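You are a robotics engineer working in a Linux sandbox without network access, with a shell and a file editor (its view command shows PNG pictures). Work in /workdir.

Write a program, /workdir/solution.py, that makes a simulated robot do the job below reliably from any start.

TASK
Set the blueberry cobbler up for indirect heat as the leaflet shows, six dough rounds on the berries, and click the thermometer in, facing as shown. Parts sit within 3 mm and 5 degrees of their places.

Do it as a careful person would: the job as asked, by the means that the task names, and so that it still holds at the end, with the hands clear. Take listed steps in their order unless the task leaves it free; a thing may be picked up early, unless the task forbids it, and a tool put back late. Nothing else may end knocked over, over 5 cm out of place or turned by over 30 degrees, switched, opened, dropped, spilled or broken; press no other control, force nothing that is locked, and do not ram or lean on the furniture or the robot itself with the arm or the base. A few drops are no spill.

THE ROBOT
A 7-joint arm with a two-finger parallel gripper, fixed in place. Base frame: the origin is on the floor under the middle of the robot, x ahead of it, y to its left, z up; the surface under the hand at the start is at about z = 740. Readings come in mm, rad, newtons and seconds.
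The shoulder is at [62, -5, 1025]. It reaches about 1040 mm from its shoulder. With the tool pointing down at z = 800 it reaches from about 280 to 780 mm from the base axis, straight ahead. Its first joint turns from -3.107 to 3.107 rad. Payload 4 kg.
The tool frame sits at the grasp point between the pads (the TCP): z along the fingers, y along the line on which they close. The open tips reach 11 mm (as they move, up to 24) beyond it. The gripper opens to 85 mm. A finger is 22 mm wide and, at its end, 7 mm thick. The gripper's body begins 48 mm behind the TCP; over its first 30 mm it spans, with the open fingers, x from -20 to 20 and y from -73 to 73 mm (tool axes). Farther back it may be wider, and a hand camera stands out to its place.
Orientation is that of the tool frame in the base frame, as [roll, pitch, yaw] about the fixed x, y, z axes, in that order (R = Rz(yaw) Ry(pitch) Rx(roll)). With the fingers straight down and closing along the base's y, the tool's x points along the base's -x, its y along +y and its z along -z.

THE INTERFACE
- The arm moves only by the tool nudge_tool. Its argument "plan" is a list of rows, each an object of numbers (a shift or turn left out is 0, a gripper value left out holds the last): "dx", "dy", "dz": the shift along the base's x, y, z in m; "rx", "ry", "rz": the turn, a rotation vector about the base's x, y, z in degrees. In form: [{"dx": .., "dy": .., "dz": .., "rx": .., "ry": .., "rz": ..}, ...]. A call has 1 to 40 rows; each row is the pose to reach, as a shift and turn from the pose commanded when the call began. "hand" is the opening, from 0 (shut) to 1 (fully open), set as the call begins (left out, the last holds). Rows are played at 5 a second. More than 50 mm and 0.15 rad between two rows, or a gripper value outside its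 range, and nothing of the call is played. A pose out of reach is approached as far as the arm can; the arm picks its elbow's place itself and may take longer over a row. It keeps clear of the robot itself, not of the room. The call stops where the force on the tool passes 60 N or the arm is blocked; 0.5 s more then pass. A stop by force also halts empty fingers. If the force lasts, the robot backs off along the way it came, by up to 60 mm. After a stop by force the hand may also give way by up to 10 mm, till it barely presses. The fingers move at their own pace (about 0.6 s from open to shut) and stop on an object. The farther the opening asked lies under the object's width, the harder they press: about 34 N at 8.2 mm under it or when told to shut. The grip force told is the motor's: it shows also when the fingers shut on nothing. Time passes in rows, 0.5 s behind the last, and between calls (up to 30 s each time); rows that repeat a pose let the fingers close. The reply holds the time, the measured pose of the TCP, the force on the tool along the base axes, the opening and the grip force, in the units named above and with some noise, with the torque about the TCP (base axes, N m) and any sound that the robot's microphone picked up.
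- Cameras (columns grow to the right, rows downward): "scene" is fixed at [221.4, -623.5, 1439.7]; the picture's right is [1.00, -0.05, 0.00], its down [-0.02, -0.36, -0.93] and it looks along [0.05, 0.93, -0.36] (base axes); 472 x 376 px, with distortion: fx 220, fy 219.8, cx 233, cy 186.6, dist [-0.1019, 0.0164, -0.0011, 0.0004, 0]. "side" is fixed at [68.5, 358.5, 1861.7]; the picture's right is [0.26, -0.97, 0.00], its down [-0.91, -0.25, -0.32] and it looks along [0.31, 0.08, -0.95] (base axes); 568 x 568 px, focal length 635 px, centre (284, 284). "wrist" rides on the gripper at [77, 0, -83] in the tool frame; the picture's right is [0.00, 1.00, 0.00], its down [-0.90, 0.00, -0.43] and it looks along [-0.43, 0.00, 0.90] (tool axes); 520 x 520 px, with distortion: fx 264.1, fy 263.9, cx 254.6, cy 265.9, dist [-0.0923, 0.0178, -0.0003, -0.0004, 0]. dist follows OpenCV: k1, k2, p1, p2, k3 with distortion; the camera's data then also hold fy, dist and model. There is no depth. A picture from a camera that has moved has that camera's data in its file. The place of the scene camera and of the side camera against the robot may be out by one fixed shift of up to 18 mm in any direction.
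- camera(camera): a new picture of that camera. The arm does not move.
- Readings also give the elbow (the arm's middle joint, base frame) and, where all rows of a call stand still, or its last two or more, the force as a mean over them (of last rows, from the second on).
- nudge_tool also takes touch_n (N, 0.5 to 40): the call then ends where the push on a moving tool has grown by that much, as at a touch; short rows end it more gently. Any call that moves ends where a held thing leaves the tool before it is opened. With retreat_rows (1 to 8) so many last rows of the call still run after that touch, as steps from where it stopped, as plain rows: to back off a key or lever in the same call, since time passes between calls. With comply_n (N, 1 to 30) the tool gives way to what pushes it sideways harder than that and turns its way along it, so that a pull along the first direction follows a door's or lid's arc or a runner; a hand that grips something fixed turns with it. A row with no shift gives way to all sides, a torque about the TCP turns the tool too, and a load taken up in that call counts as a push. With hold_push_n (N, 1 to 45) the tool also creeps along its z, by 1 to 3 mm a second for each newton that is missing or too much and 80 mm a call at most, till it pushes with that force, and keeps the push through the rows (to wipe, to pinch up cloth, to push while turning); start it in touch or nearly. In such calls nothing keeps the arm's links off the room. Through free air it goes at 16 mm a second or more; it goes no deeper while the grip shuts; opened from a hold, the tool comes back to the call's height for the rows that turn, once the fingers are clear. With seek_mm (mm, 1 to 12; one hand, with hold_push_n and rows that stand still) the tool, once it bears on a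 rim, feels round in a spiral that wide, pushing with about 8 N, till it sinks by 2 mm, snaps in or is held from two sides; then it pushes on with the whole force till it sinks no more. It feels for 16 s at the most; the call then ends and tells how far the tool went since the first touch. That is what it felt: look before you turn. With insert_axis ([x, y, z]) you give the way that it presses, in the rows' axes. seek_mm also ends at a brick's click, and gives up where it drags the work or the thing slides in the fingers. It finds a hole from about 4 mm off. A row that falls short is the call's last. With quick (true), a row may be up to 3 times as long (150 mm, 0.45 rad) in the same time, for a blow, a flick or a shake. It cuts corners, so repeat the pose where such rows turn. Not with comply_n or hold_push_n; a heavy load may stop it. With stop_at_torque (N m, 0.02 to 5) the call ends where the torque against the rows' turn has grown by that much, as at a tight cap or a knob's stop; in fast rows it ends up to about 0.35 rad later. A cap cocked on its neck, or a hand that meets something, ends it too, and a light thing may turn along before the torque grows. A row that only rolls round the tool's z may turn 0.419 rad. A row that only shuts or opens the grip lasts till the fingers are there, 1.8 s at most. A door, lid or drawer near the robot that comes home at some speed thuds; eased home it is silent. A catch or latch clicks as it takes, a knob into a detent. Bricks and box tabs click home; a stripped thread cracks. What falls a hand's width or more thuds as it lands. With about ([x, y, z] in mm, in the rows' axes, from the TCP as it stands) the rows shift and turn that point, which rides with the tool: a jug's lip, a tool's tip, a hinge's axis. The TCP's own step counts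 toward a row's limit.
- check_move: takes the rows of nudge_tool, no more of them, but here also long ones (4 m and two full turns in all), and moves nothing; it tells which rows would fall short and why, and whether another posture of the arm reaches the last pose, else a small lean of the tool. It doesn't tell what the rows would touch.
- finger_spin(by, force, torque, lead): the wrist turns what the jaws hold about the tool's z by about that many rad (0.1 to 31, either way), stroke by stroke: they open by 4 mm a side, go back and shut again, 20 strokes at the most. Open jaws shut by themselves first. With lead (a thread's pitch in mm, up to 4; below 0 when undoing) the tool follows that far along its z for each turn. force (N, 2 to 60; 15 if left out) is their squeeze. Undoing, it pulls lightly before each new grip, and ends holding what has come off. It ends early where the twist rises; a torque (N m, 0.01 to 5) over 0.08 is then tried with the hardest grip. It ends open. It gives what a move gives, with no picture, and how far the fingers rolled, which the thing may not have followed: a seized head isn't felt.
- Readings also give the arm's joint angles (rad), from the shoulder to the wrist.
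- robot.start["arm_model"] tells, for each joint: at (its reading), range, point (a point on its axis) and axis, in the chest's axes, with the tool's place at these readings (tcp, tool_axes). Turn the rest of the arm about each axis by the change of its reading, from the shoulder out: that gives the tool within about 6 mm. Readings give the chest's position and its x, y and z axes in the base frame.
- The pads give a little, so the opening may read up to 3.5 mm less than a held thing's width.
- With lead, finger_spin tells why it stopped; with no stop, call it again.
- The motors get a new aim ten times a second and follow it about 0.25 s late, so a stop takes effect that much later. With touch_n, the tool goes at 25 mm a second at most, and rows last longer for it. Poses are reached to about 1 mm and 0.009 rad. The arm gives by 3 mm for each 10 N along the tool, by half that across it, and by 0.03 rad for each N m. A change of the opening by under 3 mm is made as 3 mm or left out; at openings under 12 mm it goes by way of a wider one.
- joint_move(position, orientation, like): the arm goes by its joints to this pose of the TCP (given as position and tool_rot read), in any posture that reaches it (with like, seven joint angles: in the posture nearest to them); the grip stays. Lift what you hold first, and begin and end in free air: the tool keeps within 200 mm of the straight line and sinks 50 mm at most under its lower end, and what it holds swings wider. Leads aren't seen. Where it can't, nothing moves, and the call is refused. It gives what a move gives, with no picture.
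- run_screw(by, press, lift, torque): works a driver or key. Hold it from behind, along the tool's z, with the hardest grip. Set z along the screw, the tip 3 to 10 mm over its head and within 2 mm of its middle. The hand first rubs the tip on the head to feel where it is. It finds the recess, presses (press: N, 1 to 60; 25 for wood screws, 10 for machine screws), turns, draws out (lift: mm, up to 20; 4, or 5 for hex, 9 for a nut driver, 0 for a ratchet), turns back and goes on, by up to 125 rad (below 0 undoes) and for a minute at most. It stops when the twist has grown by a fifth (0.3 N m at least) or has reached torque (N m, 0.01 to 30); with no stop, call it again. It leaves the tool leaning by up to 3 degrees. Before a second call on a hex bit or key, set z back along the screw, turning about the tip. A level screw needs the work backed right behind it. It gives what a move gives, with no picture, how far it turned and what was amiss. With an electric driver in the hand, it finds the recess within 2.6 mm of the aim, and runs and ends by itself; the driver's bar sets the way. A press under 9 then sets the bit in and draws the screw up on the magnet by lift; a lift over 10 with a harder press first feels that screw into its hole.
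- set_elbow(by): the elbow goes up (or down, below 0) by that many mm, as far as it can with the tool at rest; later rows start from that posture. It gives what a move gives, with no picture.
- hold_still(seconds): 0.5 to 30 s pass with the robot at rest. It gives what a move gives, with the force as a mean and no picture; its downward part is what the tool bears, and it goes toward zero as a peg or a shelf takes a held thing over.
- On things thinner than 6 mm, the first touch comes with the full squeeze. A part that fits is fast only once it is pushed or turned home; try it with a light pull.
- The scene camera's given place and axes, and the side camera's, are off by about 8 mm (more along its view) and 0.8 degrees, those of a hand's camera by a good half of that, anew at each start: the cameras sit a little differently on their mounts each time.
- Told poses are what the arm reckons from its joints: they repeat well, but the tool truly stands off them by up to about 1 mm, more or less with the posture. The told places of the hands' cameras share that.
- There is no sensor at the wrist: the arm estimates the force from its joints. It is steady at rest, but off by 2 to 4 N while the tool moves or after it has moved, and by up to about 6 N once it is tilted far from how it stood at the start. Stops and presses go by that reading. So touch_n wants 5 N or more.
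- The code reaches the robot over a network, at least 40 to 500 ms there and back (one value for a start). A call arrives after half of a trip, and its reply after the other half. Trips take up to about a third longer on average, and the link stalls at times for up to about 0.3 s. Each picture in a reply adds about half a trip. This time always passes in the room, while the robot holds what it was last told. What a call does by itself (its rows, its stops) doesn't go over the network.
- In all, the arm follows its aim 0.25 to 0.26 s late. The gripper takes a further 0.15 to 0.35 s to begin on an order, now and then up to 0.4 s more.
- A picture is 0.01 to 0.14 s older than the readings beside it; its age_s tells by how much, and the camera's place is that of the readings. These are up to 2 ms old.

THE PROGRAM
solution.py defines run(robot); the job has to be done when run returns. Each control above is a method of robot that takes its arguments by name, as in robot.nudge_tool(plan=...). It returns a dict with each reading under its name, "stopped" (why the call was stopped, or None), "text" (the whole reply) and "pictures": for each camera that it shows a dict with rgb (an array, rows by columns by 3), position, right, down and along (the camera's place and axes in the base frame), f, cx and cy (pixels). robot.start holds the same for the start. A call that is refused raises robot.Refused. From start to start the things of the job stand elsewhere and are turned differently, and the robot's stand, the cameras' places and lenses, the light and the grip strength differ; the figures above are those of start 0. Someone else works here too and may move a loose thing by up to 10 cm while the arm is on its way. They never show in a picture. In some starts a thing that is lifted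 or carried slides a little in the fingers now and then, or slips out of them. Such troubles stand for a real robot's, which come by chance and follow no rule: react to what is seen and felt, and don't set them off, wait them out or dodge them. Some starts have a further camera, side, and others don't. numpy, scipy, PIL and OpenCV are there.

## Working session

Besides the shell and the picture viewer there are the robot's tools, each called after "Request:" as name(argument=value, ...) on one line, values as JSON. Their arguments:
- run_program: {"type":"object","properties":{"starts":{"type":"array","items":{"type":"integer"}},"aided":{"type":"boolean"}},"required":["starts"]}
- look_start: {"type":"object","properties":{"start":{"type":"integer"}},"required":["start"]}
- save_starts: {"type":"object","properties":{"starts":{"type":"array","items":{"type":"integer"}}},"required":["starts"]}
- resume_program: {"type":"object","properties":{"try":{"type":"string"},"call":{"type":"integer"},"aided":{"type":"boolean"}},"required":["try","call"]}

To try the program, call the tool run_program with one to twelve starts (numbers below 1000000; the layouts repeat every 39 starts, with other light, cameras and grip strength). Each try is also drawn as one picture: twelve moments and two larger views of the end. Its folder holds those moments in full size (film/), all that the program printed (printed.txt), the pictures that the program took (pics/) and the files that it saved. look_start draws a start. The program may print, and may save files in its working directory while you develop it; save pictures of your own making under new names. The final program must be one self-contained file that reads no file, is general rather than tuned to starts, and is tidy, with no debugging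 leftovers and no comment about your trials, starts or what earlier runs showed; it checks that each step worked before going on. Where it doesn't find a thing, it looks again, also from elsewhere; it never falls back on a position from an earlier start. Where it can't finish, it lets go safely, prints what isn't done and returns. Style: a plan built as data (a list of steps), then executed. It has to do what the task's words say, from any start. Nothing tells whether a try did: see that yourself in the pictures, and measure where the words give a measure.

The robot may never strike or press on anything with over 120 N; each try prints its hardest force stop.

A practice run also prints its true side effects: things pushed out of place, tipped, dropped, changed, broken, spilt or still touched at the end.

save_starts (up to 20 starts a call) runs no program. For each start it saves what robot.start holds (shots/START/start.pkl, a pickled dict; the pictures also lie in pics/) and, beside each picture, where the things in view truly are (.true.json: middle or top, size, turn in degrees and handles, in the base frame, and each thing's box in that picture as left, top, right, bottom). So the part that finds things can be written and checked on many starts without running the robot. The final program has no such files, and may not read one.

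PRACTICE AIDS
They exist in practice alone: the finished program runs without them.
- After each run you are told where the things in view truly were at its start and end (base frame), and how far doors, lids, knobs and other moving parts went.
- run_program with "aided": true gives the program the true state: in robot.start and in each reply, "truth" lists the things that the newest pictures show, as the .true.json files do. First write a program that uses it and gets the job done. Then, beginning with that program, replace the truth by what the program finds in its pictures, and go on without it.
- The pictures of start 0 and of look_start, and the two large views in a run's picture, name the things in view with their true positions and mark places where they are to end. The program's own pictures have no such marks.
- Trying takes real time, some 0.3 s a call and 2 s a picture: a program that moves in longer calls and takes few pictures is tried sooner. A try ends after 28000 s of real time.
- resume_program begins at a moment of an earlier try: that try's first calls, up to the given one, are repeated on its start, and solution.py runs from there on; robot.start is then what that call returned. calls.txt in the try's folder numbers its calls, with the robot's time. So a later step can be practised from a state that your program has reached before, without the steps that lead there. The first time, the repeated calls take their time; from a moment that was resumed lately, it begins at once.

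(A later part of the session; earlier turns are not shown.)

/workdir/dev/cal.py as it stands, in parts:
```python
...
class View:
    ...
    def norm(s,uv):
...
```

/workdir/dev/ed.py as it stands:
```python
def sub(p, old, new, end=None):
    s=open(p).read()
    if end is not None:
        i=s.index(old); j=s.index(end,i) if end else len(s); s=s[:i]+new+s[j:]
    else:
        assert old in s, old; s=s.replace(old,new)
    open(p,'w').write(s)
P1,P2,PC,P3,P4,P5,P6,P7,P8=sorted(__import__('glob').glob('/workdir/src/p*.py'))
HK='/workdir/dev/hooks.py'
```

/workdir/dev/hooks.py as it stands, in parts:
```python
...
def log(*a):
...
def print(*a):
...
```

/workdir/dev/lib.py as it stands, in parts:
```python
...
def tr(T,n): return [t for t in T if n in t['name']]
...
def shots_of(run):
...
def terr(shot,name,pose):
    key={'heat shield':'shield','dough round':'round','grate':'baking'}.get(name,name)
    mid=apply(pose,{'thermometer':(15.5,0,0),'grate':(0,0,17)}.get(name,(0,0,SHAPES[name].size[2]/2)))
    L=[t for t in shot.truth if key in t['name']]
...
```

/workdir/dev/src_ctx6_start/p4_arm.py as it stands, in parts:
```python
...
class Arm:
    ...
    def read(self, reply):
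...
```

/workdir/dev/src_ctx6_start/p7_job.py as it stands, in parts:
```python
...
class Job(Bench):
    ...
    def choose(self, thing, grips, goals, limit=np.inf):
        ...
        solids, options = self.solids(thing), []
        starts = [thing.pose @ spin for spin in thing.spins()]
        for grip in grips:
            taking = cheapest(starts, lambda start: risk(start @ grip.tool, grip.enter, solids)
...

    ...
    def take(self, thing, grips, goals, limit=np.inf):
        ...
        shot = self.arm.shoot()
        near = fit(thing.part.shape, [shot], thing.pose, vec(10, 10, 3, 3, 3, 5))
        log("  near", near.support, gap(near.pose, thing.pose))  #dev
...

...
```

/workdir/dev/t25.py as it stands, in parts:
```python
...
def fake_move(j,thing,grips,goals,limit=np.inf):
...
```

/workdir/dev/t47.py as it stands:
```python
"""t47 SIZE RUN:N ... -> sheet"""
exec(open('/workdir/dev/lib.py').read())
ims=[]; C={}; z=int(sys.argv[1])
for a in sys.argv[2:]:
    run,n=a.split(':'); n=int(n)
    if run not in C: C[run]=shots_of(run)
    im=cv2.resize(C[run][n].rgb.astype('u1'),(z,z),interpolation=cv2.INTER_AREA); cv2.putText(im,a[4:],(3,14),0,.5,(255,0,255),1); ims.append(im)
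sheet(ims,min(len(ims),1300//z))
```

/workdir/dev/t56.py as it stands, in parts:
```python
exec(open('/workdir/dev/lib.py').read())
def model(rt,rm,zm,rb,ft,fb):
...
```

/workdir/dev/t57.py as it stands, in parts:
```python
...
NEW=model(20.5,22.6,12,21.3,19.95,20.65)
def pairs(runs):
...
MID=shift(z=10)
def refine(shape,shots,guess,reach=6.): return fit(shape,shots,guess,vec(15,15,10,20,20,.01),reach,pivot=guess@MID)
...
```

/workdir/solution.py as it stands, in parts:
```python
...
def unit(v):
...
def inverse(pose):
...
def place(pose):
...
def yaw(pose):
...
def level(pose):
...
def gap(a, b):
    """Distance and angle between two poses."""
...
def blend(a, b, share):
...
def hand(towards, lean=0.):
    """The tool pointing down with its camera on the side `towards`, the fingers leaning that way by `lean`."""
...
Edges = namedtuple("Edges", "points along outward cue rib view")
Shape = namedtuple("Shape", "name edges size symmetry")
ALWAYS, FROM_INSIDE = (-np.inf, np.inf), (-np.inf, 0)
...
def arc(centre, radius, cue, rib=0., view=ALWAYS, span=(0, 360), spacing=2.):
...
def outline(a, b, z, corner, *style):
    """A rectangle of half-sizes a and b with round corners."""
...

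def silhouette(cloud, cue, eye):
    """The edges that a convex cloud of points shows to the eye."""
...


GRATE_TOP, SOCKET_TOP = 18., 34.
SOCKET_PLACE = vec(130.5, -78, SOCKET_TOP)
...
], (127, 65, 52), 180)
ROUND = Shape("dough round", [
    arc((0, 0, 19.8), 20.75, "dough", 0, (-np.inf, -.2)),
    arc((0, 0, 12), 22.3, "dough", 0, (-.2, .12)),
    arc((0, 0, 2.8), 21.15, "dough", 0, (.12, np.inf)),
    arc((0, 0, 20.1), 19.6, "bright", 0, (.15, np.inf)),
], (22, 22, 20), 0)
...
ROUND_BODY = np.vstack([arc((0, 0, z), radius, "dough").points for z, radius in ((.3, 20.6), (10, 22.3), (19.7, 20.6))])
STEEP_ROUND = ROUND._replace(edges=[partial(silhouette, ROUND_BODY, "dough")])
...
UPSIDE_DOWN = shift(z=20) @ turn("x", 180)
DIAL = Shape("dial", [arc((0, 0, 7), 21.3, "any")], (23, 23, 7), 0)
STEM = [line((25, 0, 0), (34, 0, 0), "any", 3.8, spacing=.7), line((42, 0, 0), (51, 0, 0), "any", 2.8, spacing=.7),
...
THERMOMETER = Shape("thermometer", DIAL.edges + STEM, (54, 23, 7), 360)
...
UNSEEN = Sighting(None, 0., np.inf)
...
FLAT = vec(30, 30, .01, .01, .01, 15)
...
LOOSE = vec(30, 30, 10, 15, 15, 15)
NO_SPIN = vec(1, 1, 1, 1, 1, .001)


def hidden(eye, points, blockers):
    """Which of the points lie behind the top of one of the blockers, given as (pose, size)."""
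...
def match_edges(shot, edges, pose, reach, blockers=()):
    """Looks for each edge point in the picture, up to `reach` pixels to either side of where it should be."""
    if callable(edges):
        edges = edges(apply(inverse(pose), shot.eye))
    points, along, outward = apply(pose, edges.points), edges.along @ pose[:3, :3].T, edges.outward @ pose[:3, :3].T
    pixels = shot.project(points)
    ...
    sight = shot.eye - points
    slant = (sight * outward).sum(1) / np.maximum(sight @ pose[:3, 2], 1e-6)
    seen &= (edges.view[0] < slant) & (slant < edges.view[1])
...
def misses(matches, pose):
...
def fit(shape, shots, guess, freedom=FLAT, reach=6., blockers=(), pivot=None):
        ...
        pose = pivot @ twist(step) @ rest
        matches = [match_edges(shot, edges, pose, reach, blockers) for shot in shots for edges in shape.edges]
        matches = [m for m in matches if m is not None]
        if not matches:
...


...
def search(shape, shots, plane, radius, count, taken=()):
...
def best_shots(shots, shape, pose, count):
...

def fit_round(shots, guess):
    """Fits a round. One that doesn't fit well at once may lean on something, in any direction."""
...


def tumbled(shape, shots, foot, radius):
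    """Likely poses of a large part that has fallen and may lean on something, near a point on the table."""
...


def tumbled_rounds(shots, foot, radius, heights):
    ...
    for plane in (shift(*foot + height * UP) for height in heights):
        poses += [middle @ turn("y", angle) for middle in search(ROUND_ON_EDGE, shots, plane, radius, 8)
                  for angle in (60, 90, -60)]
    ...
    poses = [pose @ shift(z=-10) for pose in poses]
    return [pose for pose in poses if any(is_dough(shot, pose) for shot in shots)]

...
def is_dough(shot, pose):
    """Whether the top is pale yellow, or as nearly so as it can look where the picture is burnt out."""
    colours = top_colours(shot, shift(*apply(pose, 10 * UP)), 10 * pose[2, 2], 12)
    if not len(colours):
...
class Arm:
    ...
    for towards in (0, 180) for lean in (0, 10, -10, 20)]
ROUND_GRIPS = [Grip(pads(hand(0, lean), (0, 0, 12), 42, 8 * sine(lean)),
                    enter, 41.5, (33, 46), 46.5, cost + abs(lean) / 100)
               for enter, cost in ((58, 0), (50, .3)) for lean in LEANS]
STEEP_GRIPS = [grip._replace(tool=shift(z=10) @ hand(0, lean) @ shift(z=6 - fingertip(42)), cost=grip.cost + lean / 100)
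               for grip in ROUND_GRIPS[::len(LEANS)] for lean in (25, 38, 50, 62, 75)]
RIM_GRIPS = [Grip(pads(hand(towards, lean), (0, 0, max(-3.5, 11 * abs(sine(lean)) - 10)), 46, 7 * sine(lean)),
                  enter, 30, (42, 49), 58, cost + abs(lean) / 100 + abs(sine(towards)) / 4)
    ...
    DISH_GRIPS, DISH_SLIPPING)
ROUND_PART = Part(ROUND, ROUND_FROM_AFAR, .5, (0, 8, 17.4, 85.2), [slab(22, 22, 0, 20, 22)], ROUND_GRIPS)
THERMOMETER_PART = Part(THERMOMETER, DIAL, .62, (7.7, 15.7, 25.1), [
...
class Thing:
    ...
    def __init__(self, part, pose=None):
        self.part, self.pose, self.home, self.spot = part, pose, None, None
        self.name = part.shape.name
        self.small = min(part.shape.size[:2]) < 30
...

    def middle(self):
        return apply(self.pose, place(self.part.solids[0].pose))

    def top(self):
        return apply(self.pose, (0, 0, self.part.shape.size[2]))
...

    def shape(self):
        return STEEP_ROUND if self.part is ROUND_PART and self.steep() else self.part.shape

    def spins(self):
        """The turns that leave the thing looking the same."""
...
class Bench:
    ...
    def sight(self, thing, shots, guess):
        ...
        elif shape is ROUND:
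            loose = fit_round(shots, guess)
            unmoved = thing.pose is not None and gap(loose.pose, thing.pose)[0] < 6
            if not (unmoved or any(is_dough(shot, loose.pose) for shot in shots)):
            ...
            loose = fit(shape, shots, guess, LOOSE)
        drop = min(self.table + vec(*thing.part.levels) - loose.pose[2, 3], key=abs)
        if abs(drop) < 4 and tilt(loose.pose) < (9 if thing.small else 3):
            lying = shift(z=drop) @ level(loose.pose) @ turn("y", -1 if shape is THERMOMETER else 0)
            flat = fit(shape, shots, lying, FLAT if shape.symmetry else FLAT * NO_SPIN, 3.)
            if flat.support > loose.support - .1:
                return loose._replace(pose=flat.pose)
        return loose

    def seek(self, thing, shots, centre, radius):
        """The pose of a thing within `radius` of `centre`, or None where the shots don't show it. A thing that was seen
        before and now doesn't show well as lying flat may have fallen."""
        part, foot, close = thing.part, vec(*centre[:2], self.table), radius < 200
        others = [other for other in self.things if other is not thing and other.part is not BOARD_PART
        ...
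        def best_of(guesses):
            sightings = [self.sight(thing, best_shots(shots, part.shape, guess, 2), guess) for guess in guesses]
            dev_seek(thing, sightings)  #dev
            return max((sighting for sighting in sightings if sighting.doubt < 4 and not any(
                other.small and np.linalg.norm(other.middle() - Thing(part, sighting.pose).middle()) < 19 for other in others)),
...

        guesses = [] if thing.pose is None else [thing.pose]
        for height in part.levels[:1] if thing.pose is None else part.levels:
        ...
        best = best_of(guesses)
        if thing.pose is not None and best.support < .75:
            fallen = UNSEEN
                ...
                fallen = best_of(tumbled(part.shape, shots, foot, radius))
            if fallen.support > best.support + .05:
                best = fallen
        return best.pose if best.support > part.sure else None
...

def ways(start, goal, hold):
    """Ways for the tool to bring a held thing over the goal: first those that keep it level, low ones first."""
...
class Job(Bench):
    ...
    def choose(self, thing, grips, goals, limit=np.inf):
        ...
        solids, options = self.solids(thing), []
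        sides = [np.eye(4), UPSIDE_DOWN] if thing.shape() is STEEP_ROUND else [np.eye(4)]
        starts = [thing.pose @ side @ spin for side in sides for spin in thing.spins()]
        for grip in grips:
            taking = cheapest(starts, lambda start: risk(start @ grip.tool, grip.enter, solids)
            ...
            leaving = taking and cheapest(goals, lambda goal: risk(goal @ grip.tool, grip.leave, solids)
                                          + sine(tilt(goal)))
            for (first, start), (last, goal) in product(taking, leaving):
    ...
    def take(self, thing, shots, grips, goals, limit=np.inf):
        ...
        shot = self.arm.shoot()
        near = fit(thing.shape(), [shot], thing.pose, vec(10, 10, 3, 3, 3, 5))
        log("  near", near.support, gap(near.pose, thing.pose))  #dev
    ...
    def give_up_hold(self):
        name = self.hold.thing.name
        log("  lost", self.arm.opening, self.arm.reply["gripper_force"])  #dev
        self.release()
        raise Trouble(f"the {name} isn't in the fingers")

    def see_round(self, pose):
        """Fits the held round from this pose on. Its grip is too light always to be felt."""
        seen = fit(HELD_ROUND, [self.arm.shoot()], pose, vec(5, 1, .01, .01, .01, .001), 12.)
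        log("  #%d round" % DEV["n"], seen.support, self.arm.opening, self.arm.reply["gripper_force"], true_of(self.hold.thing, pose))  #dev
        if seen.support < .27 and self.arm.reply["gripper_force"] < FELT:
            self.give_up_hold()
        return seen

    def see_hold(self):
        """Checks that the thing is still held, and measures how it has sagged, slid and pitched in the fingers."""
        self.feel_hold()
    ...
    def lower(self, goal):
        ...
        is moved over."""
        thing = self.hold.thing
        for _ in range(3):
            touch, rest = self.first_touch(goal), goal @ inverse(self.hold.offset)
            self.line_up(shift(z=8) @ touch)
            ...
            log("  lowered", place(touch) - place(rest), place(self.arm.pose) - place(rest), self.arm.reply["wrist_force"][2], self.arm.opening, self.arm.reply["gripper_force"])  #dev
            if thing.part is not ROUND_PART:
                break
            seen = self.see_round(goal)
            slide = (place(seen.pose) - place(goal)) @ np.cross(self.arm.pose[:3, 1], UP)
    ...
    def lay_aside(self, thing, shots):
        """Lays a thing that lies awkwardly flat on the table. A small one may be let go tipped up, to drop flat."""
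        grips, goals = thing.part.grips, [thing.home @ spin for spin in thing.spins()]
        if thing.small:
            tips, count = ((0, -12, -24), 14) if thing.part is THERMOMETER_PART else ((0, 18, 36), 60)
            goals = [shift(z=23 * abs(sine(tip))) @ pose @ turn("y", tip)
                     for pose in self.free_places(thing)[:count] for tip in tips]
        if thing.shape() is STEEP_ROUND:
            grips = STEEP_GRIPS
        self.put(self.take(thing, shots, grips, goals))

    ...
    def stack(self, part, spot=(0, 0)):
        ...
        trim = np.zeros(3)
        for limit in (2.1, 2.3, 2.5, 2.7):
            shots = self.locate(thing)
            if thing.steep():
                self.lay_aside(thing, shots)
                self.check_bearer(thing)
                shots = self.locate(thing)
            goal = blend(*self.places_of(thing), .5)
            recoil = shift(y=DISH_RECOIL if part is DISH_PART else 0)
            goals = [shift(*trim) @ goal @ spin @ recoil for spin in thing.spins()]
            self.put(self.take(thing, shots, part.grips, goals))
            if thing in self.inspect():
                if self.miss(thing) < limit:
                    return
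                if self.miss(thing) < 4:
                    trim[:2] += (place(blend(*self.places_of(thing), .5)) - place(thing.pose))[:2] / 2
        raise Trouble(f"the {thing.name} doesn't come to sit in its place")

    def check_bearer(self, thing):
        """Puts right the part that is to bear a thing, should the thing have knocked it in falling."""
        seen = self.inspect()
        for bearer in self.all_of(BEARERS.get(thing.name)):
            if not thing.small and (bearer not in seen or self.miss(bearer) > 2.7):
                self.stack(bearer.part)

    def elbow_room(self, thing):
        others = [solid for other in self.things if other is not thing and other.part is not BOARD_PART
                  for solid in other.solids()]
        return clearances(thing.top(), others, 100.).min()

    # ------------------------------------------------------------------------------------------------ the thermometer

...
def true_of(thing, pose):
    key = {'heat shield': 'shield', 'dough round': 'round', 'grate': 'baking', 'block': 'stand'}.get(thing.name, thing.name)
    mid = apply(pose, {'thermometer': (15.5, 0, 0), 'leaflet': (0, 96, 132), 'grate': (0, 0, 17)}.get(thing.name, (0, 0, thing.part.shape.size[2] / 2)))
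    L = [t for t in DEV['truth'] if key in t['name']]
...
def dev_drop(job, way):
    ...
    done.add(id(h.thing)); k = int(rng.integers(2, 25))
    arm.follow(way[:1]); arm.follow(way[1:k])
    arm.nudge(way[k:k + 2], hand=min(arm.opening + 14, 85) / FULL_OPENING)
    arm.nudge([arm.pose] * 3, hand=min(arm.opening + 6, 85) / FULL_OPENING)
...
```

```bash
cd /workdir && cat > dev/t59.py <<'E'
exec(open('/workdir/dev/t57.py').read().split("if __name__")[0])
import itertools
M=model(*eval(sys.argv[1]))
def multi(shots,guess):
    best=refine(M,shots,guess)
    if not .4<best.support<.9: return best
    c=shift(*apply(best.pose,10*UP))
    o=max((refine(M,shots,c@turn(turn('z',a)[:3,0],20)@shift(z=-10),4.) for a in range(0,360,60)),key=attrgetter('support'))
    return o if o.support>best.support+.02 else best
rng=np.random.default_rng(0)
runs=['039_start15','039_start19','039_start23','039_start32','038_start33','036_start18','038_start26','038_start28','036_start21','038_start29','038_start30','033_start4']
rows=[]
for run,n,sh,near,t in pairs(runs):
    if 40<t['tilt']<140 or near is None: continue
    g=shift(*vec(*t['centre'])-10*UP+rng.normal(0,1.5,3)); tt=min(t['tilt'],180-t['tilt']); r=[t['tilt']]
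    for shots in (sh,sh+[near]):
        f=(fit_round if len(sys.argv)>2 else multi)(shots,g); g=f.pose
        r+=[f.support,np.hypot(*(apply(g,10*UP)-t['centre'])[:2]),(apply(g,10*UP)-t['centre'])[2],tilt(g)-tt]
    rows.append(r)
R=np.array(rows); print(sys.argv[1:])
for name,k in (('flat',R[:,0]==0),('lean',(R[:,0]>0)&(R[:,0]<90)),('inv',R[:,0]>90)):
    print(name,k.sum(),'mean',R[k].mean(0)[1:],'sd',R[k].std(0)[1:],'worst tilt',np.sort(abs(R[k][:,4]))[-3:].round(),np.sort(abs(R[k][:,8]))[-3:].round(),'minsup',R[k][:,1].min().round(2))
E
(python3 dev/t59.py "20.9,22.6,10,20.9,20.3,20.3"; python3 dev/t59.py "20.5,22.6,12,21.3,19.95,20.65" old) > dev/o1 & (python3 dev/t59.py "20.5,22.6,12,21.3,19.95,20.65";python3 dev/t59.py "20.75,22.6,11,21.1,20.2,20.4") > dev/o2; wait; cat dev/o1 dev/o2
```

```text
['20.9,22.6,10,20.9,20.3,20.3']
flat 71 mean [ 0.85  0.91 -0.17  4.71  0.81  0.88 -0.25  4.14] sd [0.06 0.44 0.62 1.4  0.06 0.41 0.6  1.18] worst tilt [ 8. 10. 11.] [ 7. 10. 10.] minsup 0.63
lean 23 mean [ 0.81  0.98 -0.53 -1.51  0.78  0.94 -0.49  0.  ] sd [0.07 0.63 0.78 7.93 0.07 0.64 0.66 5.32] worst tilt [16. 17. 19.] [ 8. 12. 15.] minsup 0.71
inv 20 mean [0.79 0.98 1.07 0.59 0.78 0.89 1.   0.64] sd [0.05 0.45 0.48 5.43 0.05 0.46 0.49 5.77] worst tilt [ 6.  6. 21.] [ 6.  7. 23.] minsup 0.66
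['20.5,22.6,12,21.3,19.95,20.65', 'old']
flat 71 mean [ 0.81  1.06  0.07  2.87  0.79  0.93 -0.09  1.82] sd [0.04 0.45 0.66 1.71 0.04 0.43 0.61 1.1 ] worst tilt [ 5.  8. 13.] [4. 5. 5.] minsup 0.71
lean 23 mean [ 0.79  1.09 -0.41 -1.64  0.77  0.99 -0.29 -0.34] sd [0.08 0.63 0.84 5.02 0.06 0.64 0.57 4.02] worst tilt [12. 12. 13.] [ 9. 11. 11.] minsup 0.62
inv 20 mean [0.73 0.96 2.11 8.07 0.7  0.93 1.69 6.23] sd [0.05 0.37 0.73 6.28 0.07 0.38 0.64 5.52] worst tilt [13. 13. 15.] [12. 13. 14.] minsup 0.66
['20.5,22.6,12,21.3,19.95,20.65']
flat 71 mean [0.85 0.93 0.74 2.15 0.82 0.87 0.59 1.57] sd [0.06 0.4  0.6  1.26 0.05 0.38 0.6  1.19] worst tilt [4. 6. 7.] [4. 5. 6.] minsup 0.64
lean 23 mean [ 0.83  0.96 -0.03 -1.91  0.79  0.93 -0.03  0.35] sd [0.07 0.58 0.53 7.41 0.07 0.61 0.47 3.77] worst tilt [14. 21. 23.] [ 3. 11. 13.] minsup 0.71
inv 20 mean [0.76 0.99 2.21 4.11 0.72 0.89 2.09 4.67] sd [ 0.04  0.46  0.75 11.21  0.04  0.47  0.72 11.11] worst tilt [18. 18. 27.] [18. 19. 27.] minsup 0.66
['20.75,22.6,11,21.1,20.2,20.4']
flat 71 mean [0.83 0.91 0.2  4.24 0.81 0.87 0.07 3.35] sd [0.05 0.42 0.63 2.12 0.05 0.39 0.62 1.47] worst tilt [11. 13. 14.] [ 7.  9. 11.] minsup 0.64
lean 23 mean [ 0.83  0.98 -0.44 -2.25  0.78  0.92 -0.35 -0.55] sd [0.07 0.6  0.88 7.66 0.06 0.6  0.56 6.4 ] worst tilt [15. 16. 20.] [15. 16. 17.] minsup 0.68
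inv 20 mean [0.77 0.98 1.54 1.65 0.75 0.87 1.36 0.68] sd [0.04 0.41 0.66 9.12 0.04 0.42 0.55 6.94] worst tilt [14. 20. 24.] [ 7. 11. 25.] minsup 0.68
```

```bash
cd /workdir && cat > dev/t60.py <<'E'
exec(open('/workdir/dev/t57.py').read().split("if __name__")[0])
def doughy(shot,pose):
    c=top_colours(shot,pose,20,16)
    if not len(c): return -1
    r,g,b=c.T
    return np.mean((g-b>np.where(g>253,2,.05*g))&(r-g<.6*(g-b)))
rows=[]
for d in sorted(glob.glob('/workdir/runs/03[3689]_start*')):
    run=d.split('/')[-1]; S=shots_of(run)
    for l in open(d+'/log.txt'):
        m=re.match(r'\s+#(\d+) round (\S+) (\S+) (\S+) err \[(.*?)\].*truetilt (\d+)',l); m2=re.match(r'\s+#(\d+) near dough round \[(.*?)\]',l)
        if m:
            s=S[int(m[1])]; e=vec(*m[5].split()); tip=apply(s.arm,(0,0,10))
            t=min(tr(s.truth,'round'),key=lambda t:np.linalg.norm(t['centre']+e-tip)); mid=t['centre']+e; held=np.linalg.norm(e)<9
        elif m2:
            s=S[int(m2[1])]; mid=vec(*m2[2].split())+50*UP; held=-1; e=vec(0,0,0)
        else: continue
        y=s.arm[:3,1]; pose=shift(*mid-10*UP)@turn('z',heading(y)+90)
        old=fit(HELD_ROUND,[s],pose,vec(5,1,.01,.01,.01,.001),12.); new=fit(NEW,[s],pose,vec(5,1,.01,.01,.01,.001),12.)
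        new2=fit(NEW,[s],pose,vec(5,1,3,5,10,.001),12.,pivot=pose@MID)
        ax=pose[:3,0]; err=lambda f:(apply(f.pose,10*UP)-(mid-e))@ax
        rows.append([held,old.support,new.support,new2.support,doughy(s,pose),err(old),err(new),err(new2),int(run[-2:].strip('t')),int((m or m2)[1])])
R=np.array(rows)
for k in (1,0,-1):
    r=R[R[:,0]==k]; print(k,len(r)); print(np.percentile(r[:,1:8],(0,2,10,50,90,98,100),axis=0))
print(R[R[:,0]==0])
E
python3 dev/t60.py
```

```text
1 221
[[ 0.2   0.14  0.33  0.98 -2.64 -2.87 -4.04]
 [ 0.32  0.32  0.44  1.   -1.68 -2.07 -2.89]
 [ 0.46  0.41  0.56  1.   -1.14 -1.56 -2.34]
 [ 0.57  0.53  0.72  1.    0.06 -0.76 -1.2 ]
 [ 0.65  0.66  0.81  1.    1.16  0.01 -0.17]
 [ 0.69  0.76  0.87  1.    1.95  0.74  0.39]
 [ 0.77  0.82  0.93  1.    2.6   1.76  1.84]]
0 23
[[  0.05   0.02   0.01   0.09 -78.13 -75.14 -73.15]
 [  0.06   0.04   0.02   0.09 -55.62 -52.48 -52.28]
 [  0.09   0.08   0.06   0.17  -4.3   -4.81  -4.12]
 [  0.29   0.12   0.21   0.6    0.96   0.74   1.21]
 [  0.39   0.31   0.29   0.89  26.38  30.33  29.39]
 [  0.44   0.33   0.45   1.   134.81 138.97 138.09]
 [  0.47   0.33   0.55   1.   135.61 139.48 139.57]]
-1 214
[[  0.01   0.01   0.01   0.    -6.18  -9.21 -12.01]
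 [  0.03   0.03   0.04   0.13  -4.37  -4.89  -4.28]
 [  0.09   0.07   0.07   0.24  -1.94  -2.18  -1.81]
 [  0.22   0.14   0.14   0.69   2.64   2.59   2.64]
 [  0.4    0.19   0.21   1.     6.61   5.87   5.4 ]
 [  0.58   0.27   0.32   1.     7.35   6.45   6.14]
 [  0.67   0.35   0.46   1.     8.54   7.17   6.47]]
[[  0.     0.09   0.09   0.21   0.9    1.4    0.74   2.51  18.    43.  ]
 [  0.     0.2    0.12   0.06   0.48   3.49   1.87   1.7   18.    61.  ]
 [  0.     0.29   0.1    0.1    1.    -4.34  -4.37  -4.35  18.    87.  ]
 [  0.     0.32   0.07   0.07   0.37   3.84   8.06   8.19  18.    93.  ]
 [  0.     0.29   0.12   0.14   0.39   5.66   9.93   9.8   18.    94.  ]
 [  0.     0.3    0.19   0.24   0.6    1.53   0.53   0.11  23.    65.  ]
 [  0.     0.39   0.21   0.22   0.79   0.29   0.02  -0.5   23.    66.  ]
 [  0.     0.4    0.33   0.27   0.86   2.19   1.88   1.36  23.    72.  ]
 [  0.     0.47   0.31   0.55   1.    -0.74  -4.91   1.21  23.    73.  ]
 [  0.     0.16   0.12   0.11   0.82 -26.97 -23.64 -25.73  27.    38.  ]
 [  0.     0.28   0.12   0.18   0.5   -0.2   -1.23   0.06  33.    62.  ]
 [  0.     0.37   0.33   0.33   0.61  -0.07  -0.79  -0.9   33.    68.  ]
 [  0.     0.38   0.15   0.14   0.66   1.38   1.32   1.03  33.    69.  ]
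 [  0.     0.26   0.2    0.23   0.83   3.32   3.64   3.3   33.    70.  ]
 [  0.     0.06   0.02   0.01   0.15  31.56  35.43  34.29  19.    93.  ]
 [  0.     0.38   0.28   0.3    0.09 -78.13 -75.14 -73.15  23.    64.  ]
 [  0.     0.3    0.08   0.22   0.25 135.61 138.31 139.57  23.    65.  ]
 [  0.     0.29   0.21   0.22   0.09 133.79 139.48 136.2   23.    66.  ]
 [  0.     0.11   0.1    0.1    0.54  -0.27   1.91   1.24  32.    52.  ]
 [  0.     0.17   0.13   0.22   0.59  -1.69  -1.74   3.2   32.    58.  ]
 [  0.     0.23   0.07   0.2    0.58  -4.15  -2.7   -3.21  32.    64.  ]
 [  0.     0.16   0.12   0.26   0.65  -1.85  -2.09  -0.92  32.    70.  ]
 [  0.     0.05   0.1    0.03   0.64   0.96   2.09  -1.94  32.    86.  ]]
```

```bash
cd /workdir && cat > dev/x.py <<'E'
exec(open('/workdir/dev/ed.py').read())
sub(P2,'def silhouette(','''ROUND_BODY = np.vstack([arc((0, 0, z), radius, "dough").points for z, radius in ((-10, 21.3), (2, 22.6), (10, 20.5))])


def round_edges(eye):
    """The edges that a dough round shows to the eye: its silhouette, and where a face meets the side."""
    flat = unit(ROUND_BODY - eye) @ np.linalg.svd(eye[None])[2][1:].T
    ring = cv2.convexHull(flat.astype(np.float32), returnPoints=False)[:, 0]
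    ring = np.r_[ring, ring[0]]
    run = np.r_[0, np.cumsum(np.linalg.norm(np.diff(flat[ring], axis=0), axis=1))]
    points = np.stack([np.interp(np.linspace(0, run[-1], 61)[1:], run, values) for values in ROUND_BODY[ring].T], 1)
    edges = [Edges(points, unit(np.roll(points, 1, 0) - np.roll(points, -1, 0)), unit(points), "dough", 0, ALWAYS)]
    if abs(unit(eye)[2]) > .5:
        z, radius = (10, 19.95) if eye[2] > 0 else (-10, 20.65)
        edges.append(arc((0, 0, z), radius, "bright", 0, (.15, np.inf)))
    return edges


''','GRATE_TOP, SOCKET_TOP =')
sub(P2,'ROUND = Shape("dough round", [','''ROUND = Shape("dough round", round_edges, (22, 22, 10), 0)
ROUND_FROM_AFAR = ROUND._replace(edges=[arc((0, 0, 9.5), 21, "dough")])
ROUND_ON_EDGE = Shape("round on its edge", [outline(11, 22, 0, 5, "dough")], (11, 22, 0), 180)
ROUND_FACE = ROUND._replace(edges=[arc((0, 0, 10), 20.9, "dough", 0, (-np.inf, -.22), spacing=1.),
                                   arc((0, 0, 10), 20.3, "bright", 0, (.15, np.inf), spacing=1.)])
''','DIAL = Shape(')
sub(P2,'''    if callable(edges):
        edges = edges(apply(inverse(pose), shot.eye))
''','')
sub(P2,'np.maximum(sight @ pose[:3, 2], 1e-6)','(abs(sight @ pose[:3, 2]) + 1e-6)')
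sub(P2,'''        matches = [match_edges(shot, edges, pose, reach, blockers) for shot in shots for edges in shape.edges]
''','''        matches = [match_edges(shot, edges, pose, reach, blockers) for shot in shots for edges in (
            shape.edges(apply(inverse(pose), shot.eye)) if callable(shape.edges) else shape.edges)]
''')
sub(P2,'''Shape = namedtuple(''','''# A shape's `edges` are a list of those, or a function that gives the list for the place of the eye.
Shape = namedtuple(''')
sub(P2,'''NO_SPIN = vec(1, 1, 1, 1, 1, .001)
''','''NO_SPIN = vec(1, 1, 1, 1, 1, .001)
AS_IT_IS, UPSIDE_DOWN = np.eye(4), turn("x", 180)
STEEP = 40.
''')
sub(P2,'def fit_round(','''def fit_round(shots, guess, sides):
    """Fits a round with one of these sides up. One that doesn't fit well at once may lean in any direction."""
    best = fit(ROUND, shots, guess, LOOSE * NO_SPIN)
    if not .4 < best.support < .9 or STEEP < tilt(guess) < 180 - STEEP:
        return best
    upright = shift(*place(best.pose)) @ turn("z", yaw(guess))
    leans = [upright, *(upright @ turn(turn("z", angle)[:3, 0], 20) for angle in range(0, 360, 45))]
    other = best_fit(ROUND, shots, [lean @ side for lean in leans for side in sides], LOOSE * NO_SPIN, 4.)
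    return other if other.support > best.support + .02 else best


def shows_underside(shots, pose):
    """Whether a round that lies flat is upside down: its underside is a little wider than its top."""
    wider = []
    for shot in shots:
        face = fit(ROUND_FACE, [shot], pose, FLAT * NO_SPIN, 3.).pose
        pixel = np.linalg.norm(shot.eye - place(face)) / shot.focal[0]
        matches = [match_edges(shot, edges, face, 2.5) for edges in ROUND_FACE.edges]
        wider += [-pixel * np.median(misses([m], face)[m.weight > .5]) for m in matches if m and m.weight.sum() > 6]
    return len(wider) > 1 and np.mean(wider) > .13


def true_side_up(shots, pose, before):
    """Which way up a fallen round is: told by its face where it lies flat, by how it was before where it stands."""
    upright = pose if tilt(pose) < 90 else pose @ UPSIDE_DOWN
    if tilt(upright) < 1:
        over = shows_underside(shots, upright)
    else:
        over = tilt(upright) > STEEP and upright[:3, 2] @ before[:3, 2] < 0
    return upright @ UPSIDE_DOWN if over else upright


''','def tumbled(')
sub(P2,'''        poses += [middle @ turn("y", angle)''','''        poses += [pose @ turn("y", angle) for pose in search(ROUND_ON_EDGE, shots, plane, radius, 8)
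                  for angle in (60, 90, -60)]
        poses += search(ROUND_FROM_AFAR, shots, plane, radius, 8)
''','    return [pose for pose in poses if any(is_dough')
sub(P2,'shift(*apply(pose, 10 * UP)), 10 * pose[2, 2], 12)','shift(*place(pose)), 10 * abs(pose[2, 2]), 12)')
sub(P5,'ROUND_GRIPS = [Grip(pads(hand(0, lean), (0, 0, 12)','ROUND_GRIPS = [Grip(pads(hand(0, lean), (0, 0, 2)')
sub(P5,'STEEP_GRIPS = ','''STEEP_GRIPS = [Grip(pads(hand(0, lean), (0, 0, 0), 42) @ shift(z=past),
                    enter, 41.5, (33, 46), 50, cost + shallow + min(lean, 75) / 100)
               for enter, cost in ((58, 0), (50, .3)) for past, shallow in ((6, 0), (0, .5)) for lean in range(25, 195, 13)]
''','RIM_GRIPS = ')
sub(P5,'(0, 8, 17.4, 85.2), [slab(22, 22, 0, 20, 22)]','(10, 18, 27.4, 95.2), [slab(22, 22, -10, 10, 22)]')
sub(P5,'    def middle(self):','','    def top(self):')
sub(P5,'    def shape(self):','','    def spins(self):')
sub(P5,'''        self.name = part.shape.name''','''        self.fallen = False
        self.name = part.shape.name''')
sub(P6,'''            loose = fit_round(shots, guess)
''','''            loose = fit_round(shots, guess, [AS_IT_IS, UPSIDE_DOWN] if thing.fallen else [AS_IT_IS])
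''')
sub(P6,'''        drop = min(self.table + vec(*thing.part.levels)''','''        drop = min(self.table + vec(*thing.part.levels) - loose.pose[2, 3], key=abs)
        pose, side = loose.pose, UPSIDE_DOWN if tilt(loose.pose) > 90 else AS_IT_IS
        if abs(drop) < 4 and tilt(pose @ side) < (9 if thing.small else 3):
            lying = shift(z=drop) @ level(pose) @ side @ turn("y", -1 if shape is THERMOMETER else 0)
            flat = fit(shape, shots, lying, FLAT if shape.symmetry else FLAT * NO_SPIN, 3.)
            if flat.support > loose.support - .1:
                pose = flat.pose
        if shape is ROUND and thing.fallen:
            pose = true_side_up(shots, pose, thing.pose)
        return loose._replace(pose=pose)

''','    def seek(')
sub(P6,'best_shots(shots, part.shape, guess, 2)','best_shots(shots, part.afar, guess, 2)')
sub(P6,'''            return max((sighting for sighting in sightings if sighting.doubt < 4 and not any(''','''            sightings = [sighting for sighting in sightings if sighting.doubt < 4
                         and not any(other.small and gap(other.pose, sighting.pose)[0] < 19 for other in others)]
            return max(sightings, key=attrgetter("support"), default=UNSEEN)

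''','        guesses = [] if thing.pose')
sub(P6,'if thing.pose is not None and best.support < .75:','if thing.pose is not None and best.support < (.8 if thing.fallen else part.sure):')
sub(P6,'''            if fallen.support > best.support + .05:
                best = fallen''','''            if fallen.support > max(best.support + .05, part.sure):
                best, thing.fallen = fallen, True''')
sub(P7,'''        sides = [np.eye(4), UPSIDE_DOWN] if thing.shape() is STEEP_ROUND else [np.eye(4)]
        starts = [thing.pose @ side @ spin for side in sides for spin in thing.spins()]
''','''        starts = [thing.pose @ spin for spin in thing.spins()]
''')
sub(P7,'+ sine(tilt(goal)))','+ tilt(goal) / 90)')
sub(P7,'near = fit(thing.shape(), [shot]','near = fit(thing.part.shape, [shot]')
sub(P7,'''        name = self.hold.thing.name
''','''        thing, thing.fallen = self.hold.thing, True
''')
sub(P7,'''        thing, thing.fallen = self.hold.thing, True
''','''        thing = self.hold.thing
        thing.fallen = True
''')
sub(P7,'''raise Trouble(f"the {name} isn't in the fingers")''','''raise Trouble(f"the {thing.name} isn't in the fingers")''')
sub(P7,'    def see_round(','''    def see_round(self, pose):
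        """Fits the held round from this pose on. Its grip is too light always to be felt."""
        shots = [self.arm.shoot()]
        support = fit(ROUND, shots, pose, vec(5, 1, 3, 5, 10, .001), 12.).support
        log("  #%d round" % DEV["n"], support, self.arm.opening, self.arm.reply["gripper_force"], true_of(self.hold.thing, pose))  #dev
        if support < .36 and self.arm.reply["gripper_force"] < FELT:
            self.give_up_hold()
        return fit(ROUND, shots, pose, vec(5, 1, .01, .01, .01, .001), 12.)

''','    def see_hold(')
sub(P7,'''            if thing.part is not ROUND_PART:
                break
            seen''','''            if thing.part is not ROUND_PART or self.hold.grip in STEEP_GRIPS:
                break
            seen''') if False else None
sub(P7,'''        grips, goals = thing.part.grips, [thing.home''','''        grips, goals = thing.part.grips, [thing.home @ spin for spin in thing.spins()]
        if thing.part is THERMOMETER_PART:
            goals = tipped(thing, self.free_places(thing)[:14], (0, -12, -24))
        elif thing.part is ROUND_PART:
            grips, goals = STEEP_GRIPS, tipped(thing, self.free_places(thing)[:40], (0, 18, 36, 90, 100, 180))
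''','        self.put(self.take(thing, shots, grips, goals))')
sub(P7,'def ways(','''def tipped(thing, poses, angles):
    """A small thing tipped about its y from these flat poses, with its lowest edge still on the table."""
    length, _, height = thing.part.solids[0].half
    return [shift(z=length * abs(sine(angle)) + height * (abs(sine(angle + 90)) - 1)) @ pose @ turn("y", angle)
            for pose in poses for angle in angles]


def ways(''')
sub(P7,'''        """Lays a thing that lies awkwardly flat on the table. A small one may be let go tipped up, to drop flat."""''','''        """Lays a thing that lies awkwardly flat on the table. A small one may be let go tipped up, to drop flat. A round
        that is upside down is stood on its edge, to be laid down the other way next."""''')
sub(P7,'''        for limit in (2.1, 2.3, 2.5, 2.7):
''','''        for limit in (2.1, 2.3, 2.5, 2.7):
            shots = self.lying_flat(thing)
            goal = blend(*self.places_of(thing), .5)
            recoil = shift(y=DISH_RECOIL if part is DISH_PART else 0)
            goals = [shift(*trim) @ goal @ spin @ recoil for spin in thing.spins()]
            self.put(self.take(thing, shots, part.grips, goals))
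            if thing in self.inspect():
                miss = self.miss(thing)
                if limit < miss < 4:
                    trim[:2] += (place(blend(*self.places_of(thing), .5)) - place(thing.pose))[:2] / 2
                if miss < limit and thing.fallen and part is ROUND_PART:
                    self.locate(thing)
                if miss < limit and not thing.steep():
                    return
        raise Trouble(f"the {thing.name} doesn't come to sit in its place")

    def lying_flat(self, thing):
        """Finds a thing, lays it flat if it leans too far, and returns the shots. A large part may have knocked its
        bearer in falling."""
        for _ in range(5):
            shots = self.locate(thing)
            if not thing.steep():
                return shots
            self.lay_aside(thing, shots)
            for bearer in [] if thing.small else self.all_of(BEARERS.get(thing.name)):
                if bearer not in self.inspect() or self.miss(bearer) > 2.7:
                    self.stack(bearer.part)
        raise Trouble(f"the {thing.name} doesn't come to lie flat")

''','    def elbow_room(')
sub(HK,"'grate': (0, 0, 17)}","'grate': (0, 0, 17), 'dough round': (0, 0, 0)}")
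sub('/workdir/dev/lib.py',"'grate':(0,0,17)}","'grate':(0,0,17),'dough round':(0,0,0)}")
sub(HK,"""    arm.follow(way[:1]); arm.follow(way[1:k])
    arm.nudge(way[k:k + 2], hand""","""    if not (arm.follow(way[:1]) and arm.follow(way[1:k + 1])): return job.see_hold()
    arm.nudge([blend(way[k - 1], way[k], 1 + min(1, 7 / (1e-6 + gap(way[k - 1], way[k])[1])))], hand""")
E
python3 dev/x.py && python3 build.py && grep -n "HELD_ROUND\|STEEP_ROUND\|\.shape()" solution.py; cat dev/t25.py | head -60; cat dev/t51.py
```

```text
import json,sys,os
sys.argv=sys.argv[:]; exec(open('/workdir/dev/t24.py').read().split("if __name__")[0])
def log(*a): LOG.append(a)
LOG=[]
def layout(i):
    T={}
    for f in glob.glob(f'/workdir/shots/{i}/**/*.true.json',recursive=True):
        d=json.load(open(f)); d=d if isinstance(d,list) else d['things']
        for t in d: T[(t['name'],tuple(t['centre']))]=t
    class R: start=pickle.load(open(f'/workdir/shots/{i}/start.pkl','rb'))
    j=Job(R); T=list(T.values()); g=[t for t in T if 'baking' in t['name']][0]
    for key,part in (('baking',GRATE_PART),('leaflet',LEAFLET_PART),('shield',SHIELD_PART),('dish',DISH_PART),('trivet',TRIVET_PART),('round',ROUND_PART),('thermometer',THERMOMETER_PART),('block',BLOCK_PART),('floured',BOARD_PART)):
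        for t in T:
            if key not in t['name'] or np.hypot(*(vec(*t['centre'])-g['centre'])[:2])>620: continue
            c=vec(*t['centre']); P=shift(*c[:2],740)@turn('z',t['yaw'])
            if key=='round': P[2,3]=c[2]-10
            if key=='thermometer':
                P=shift(*c)@turn('z',t['yaw']+90)@turn('y',90-t.get('tilt',90))@shift(-15.5)
                if t.get('tilt',90)>100 or t.get('tilt',90)<85: P=shift(z=1)@P
            if key=='leaflet':
                if np.hypot(*(c-g['centre'])[:2])>330: continue
                P=P@(turn('z',0) if P[:3,1]@(c-SHOULDER)>0 else turn('z',180))@shift(0,-67,2)
            j.things.append(Thing(part,P))
    j.grate=j.things[0]; j.fence_off(); return j
def fake_move(j,thing,grips,goals,limit=np.inf):
    grip,goal=j.choose(thing,grips,goals,limit); c=LOG[-1][-1]; lean=LOG[-1][-2]; n=len(LOG)
    j.arm.pose=shift(z=40)@thing.pose@grip.tool; j.arm.opening=np.mean(grip.reads); o=inverse(grip.tool); j.hold=Hold(thing,grip,o,o,np.eye(4),thing.pose)
    j.way_to(shift(z=20)@goal,j.hold,j.arm.pose); room=LOG[-1][-1]; J=len(LOG)-n-1; lean=str(lean)+('J%d'%LOG[-2][-1] if J else ''); thing.pose=goal; j.arm.pose=goal@grip.tool
    return f'{thing.name[:2]}{lean}:{c[1]:.1f}'+(f' room{room:.0f}' if room<10 else '') if c[1]>1.3 or J or room<10 or thing.part is THERMOMETER_PART else ''
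if __name__=='__main__':
  for i in map(int,sys.argv[1:]) if len(sys.argv)>1 else range(39):
    j=layout(i); out=[]; th=(j.all_of(THERMOMETER_PART) or [None])[0]
    j.move=lambda thing,goals: out.append('aside '+fake_move(j,thing,thing.part.grips,goals))
    if len(j.things)!=14: out.append('n=%d'%len(j.things))
    try:
        if th: j.clear_parts()
        for step in PLAN[2:11]:
            part,spot=(*step.arguments,(0,0))[:2]; L=[t for t in j.all_of(part) if t.spot is None]
            if not L: continue
            t=max(L,key=j.elbow_room); t.spot=spot; out.append(fake_move(j,t,part.grips,[j.places_of(t)[0]@s for s in t.spins()]))
        if th:
            goals=j.standing_goals()
            try: out.append(fake_move(j,th,STANDING_GRIPS,goals,2.5))
            except NoGrip: j.lay_aside(th); out.append(fake_move(j,th,STANDING_GRIPS,goals))
            e,g,ps=j.turn_to_front(th.pose); out.append('face %.2f %.0f gap %.0f'%(e,gap(ps[0],ps[-1])[1],clearances(swept([p@g.tool for p in ps],hand_points(34)),j.solids(th)).min()))
    except Trouble as e: out.append('TROUBLE '+str(e))
    _print(i,' '.join(o for o in out if o),flush=True)
"""planner on randomly disturbed layouts: t51 FIRST LAST"""
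import sys,time; A=sys.argv[1:]; sys.argv=sys.argv[:1]
exec(open('/workdir/dev/t25.py').read().split("if __name__=='__main__':")[0])
def disturbed(seed):
    R=np.random.default_rng(seed); j=layout(seed%39); F=j.front()
    if not j.all_of(LEAFLET_PART): j.things.append(Thing(LEAFLET_PART,F@shift(R.uniform(-100,100),R.uniform(126,168),3)@turn('z',R.uniform(-8,8))))
    if not j.all_of(BLOCK_PART): j.things.append(Thing(BLOCK_PART,F@shift(-255,-215,0)))
    board=(j.all_of(BOARD_PART) or [None])[0]
    for t in j.things:
        if not t.part.grips: continue
        others=[s for o in j.things if o is not t and (o is not board or not t.small) for s in o.solids()]
        if R.random()<.3 and clearances(surface(t.solids(),6),others).min()>-3: continue
        for _ in range(200):
            a=R.uniform(0,360); p=place(t.pose)+R.uniform(0,100)*turn('z',a)[:3,0]
            on=t.small and board and distance(board.solids()[0],vec(*p[:2],744))<0
            P=shift(*p[:2],740+t.part.levels[0]+(8 if on else 0))@turn('z',R.uniform(0,360) if t.small or R.random()<.5 else yaw(t.pose))
            pts=surface(posed(P,t.part.solids),6); loc=apply(inverse(F),pts)
            if clearances(pts,others).min()>1 and loc[:,1].min()>-290 and loc[:,0].min()>-430 and np.hypot(*(p-SHOULDER)[:2])<950 and np.hypot(*(p-SHOULDER)[:2])>270: t.pose=P; break
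    j.fence_off(); return j
def plan_all(j):
    out=[]; th=(j.all_of(THERMOMETER_PART) or [None])[0]
    j.move=lambda thing,goals: out.append('aside '+fake_move(j,thing,thing.part.grips,goals))
    try:
        if th: t=th; j.clear_parts()
        for step in PLAN[2:11]:
            part,spot=(*step.arguments,(0,0))[:2]; L=[t for t in j.all_of(part) if t.spot is None]
            if not L: continue
            t=max(L,key=j.elbow_room); t.spot=spot; out.append(fake_move(j,t,part.grips,[j.places_of(t)[0]@s for s in t.spins()]))
        if th:
            t=th; goals=j.standing_goals()
            try: out.append(fake_move(j,th,STANDING_GRIPS,goals,2.5))
            except NoGrip: j.lay_aside(th); out.append(fake_move(j,th,STANDING_GRIPS,goals))
    except Trouble as e:
        p=place(t.pose); out.append('TROUBLE %s at %s r %.0f yaw-bearing %.0f room %.0f'%(e,p.round(),np.hypot(*(p-SHOULDER)[:2]),wrap(yaw(t.pose)-bearing(p)),clearances(surface(t.solids(),8),[s for o in j.things if o is not t and o.part is not BOARD_PART for s in o.solids()]).min()))
    return out
if __name__=='__main__':
    for seed in range(int(A[0]),int(A[1])):
        _print(seed,' '.join(o for o in plan_all(disturbed(seed)) if o),flush=True)
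```

```bash
cd /workdir && cat > dev/x.py <<'E'
exec(open('/workdir/dev/ed.py').read())
sub(P7,'''            if thing.part is not ROUND_PART:
                break
            seen''','''            if thing.part is not ROUND_PART or tilt(goal) > 1:
                break
            seen''')
sub('/workdir/dev/t25.py',"P[2,3]=c[2]-10","P[2,3]=c[2]")
sub('/workdir/dev/t25.py',"j.things.append(Thing(part,P))","j.things.append(Thing(part,P)); j.things[-1].home=P")
sub('/workdir/dev/t25.py',"j.move=lambda thing,goals: out.append('aside '+fake_move(j,thing,thing.part.grips,goals))","fake(j,out)")
sub('/workdir/dev/t25.py',"if __name__=='__main__':","def fake(j,out):\n    j.take=lambda thing,shots,grips,goals: out.append('aside '+fake_move(j,thing,grips,goals)); j.put=j.locate=lambda x: None\nif __name__=='__main__':")
sub('/workdir/dev/t51.py',"j.move=lambda thing,goals: out.append('aside '+fake_move(j,thing,thing.part.grips,goals))","fake(j,out)")
for f in ('t25','t51'):
    sub(f'/workdir/dev/{f}.py',"goals,2.5)","goals,3.5)"); sub(f'/workdir/dev/{f}.py',"j.lay_aside(th)","j.lay_aside(th,None)")
E
python3 dev/x.py; python3 - <<'E'
exec(open('/workdir/dev/lib.py').read())
S=shots_of('039_start23')
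for n in range(64,77):
    print(n,place(S[n].arm).round(),[(t['centre'],t['tilt']) for t in tr(S[n].truth,'round') if t['centre'][0]>600])
E
python3 dev/t47.py 430 039_start23:69 039_start23:70 039_start23:71 039_start23:72 039_start23:73 039_start23:75
```

```text
64 [553. 437. 900.] [([648.0, 333.0, 761.0], 134)]
65 [512. 497. 880.] [([648.0, 333.0, 761.0], 134)]
66 [512. 497. 858.] [([648.0, 333.0, 761.0], 134)]
67 [515. 411. 938.] [([648.0, 333.0, 761.0], 134)]
68 [426. 492. 939.] [([648.0, 333.0, 761.0], 134)]
69 [546. 528. 940.] [([648.0, 333.0, 761.0], 134)]
70 [451. 602. 940.] [([648.0, 333.0, 761.0], 134)]
71 [533. 486. 881.] [([648.0, 333.0, 761.0], 134)]
72 [401. 569. 881.] [([648.0, 333.0, 761.0], 134)]
73 [471. 451. 984.] [([648.0, 333.0, 761.0], 134)]
74 [373. 644. 875.] [([648.0, 333.0, 761.0], 134)]
75 [261. 687. 873.] [([648.0, 333.0, 761.0], 134)]
76 [290. 668. 971.] [([648.0, 333.0, 761.0], 134)]
```

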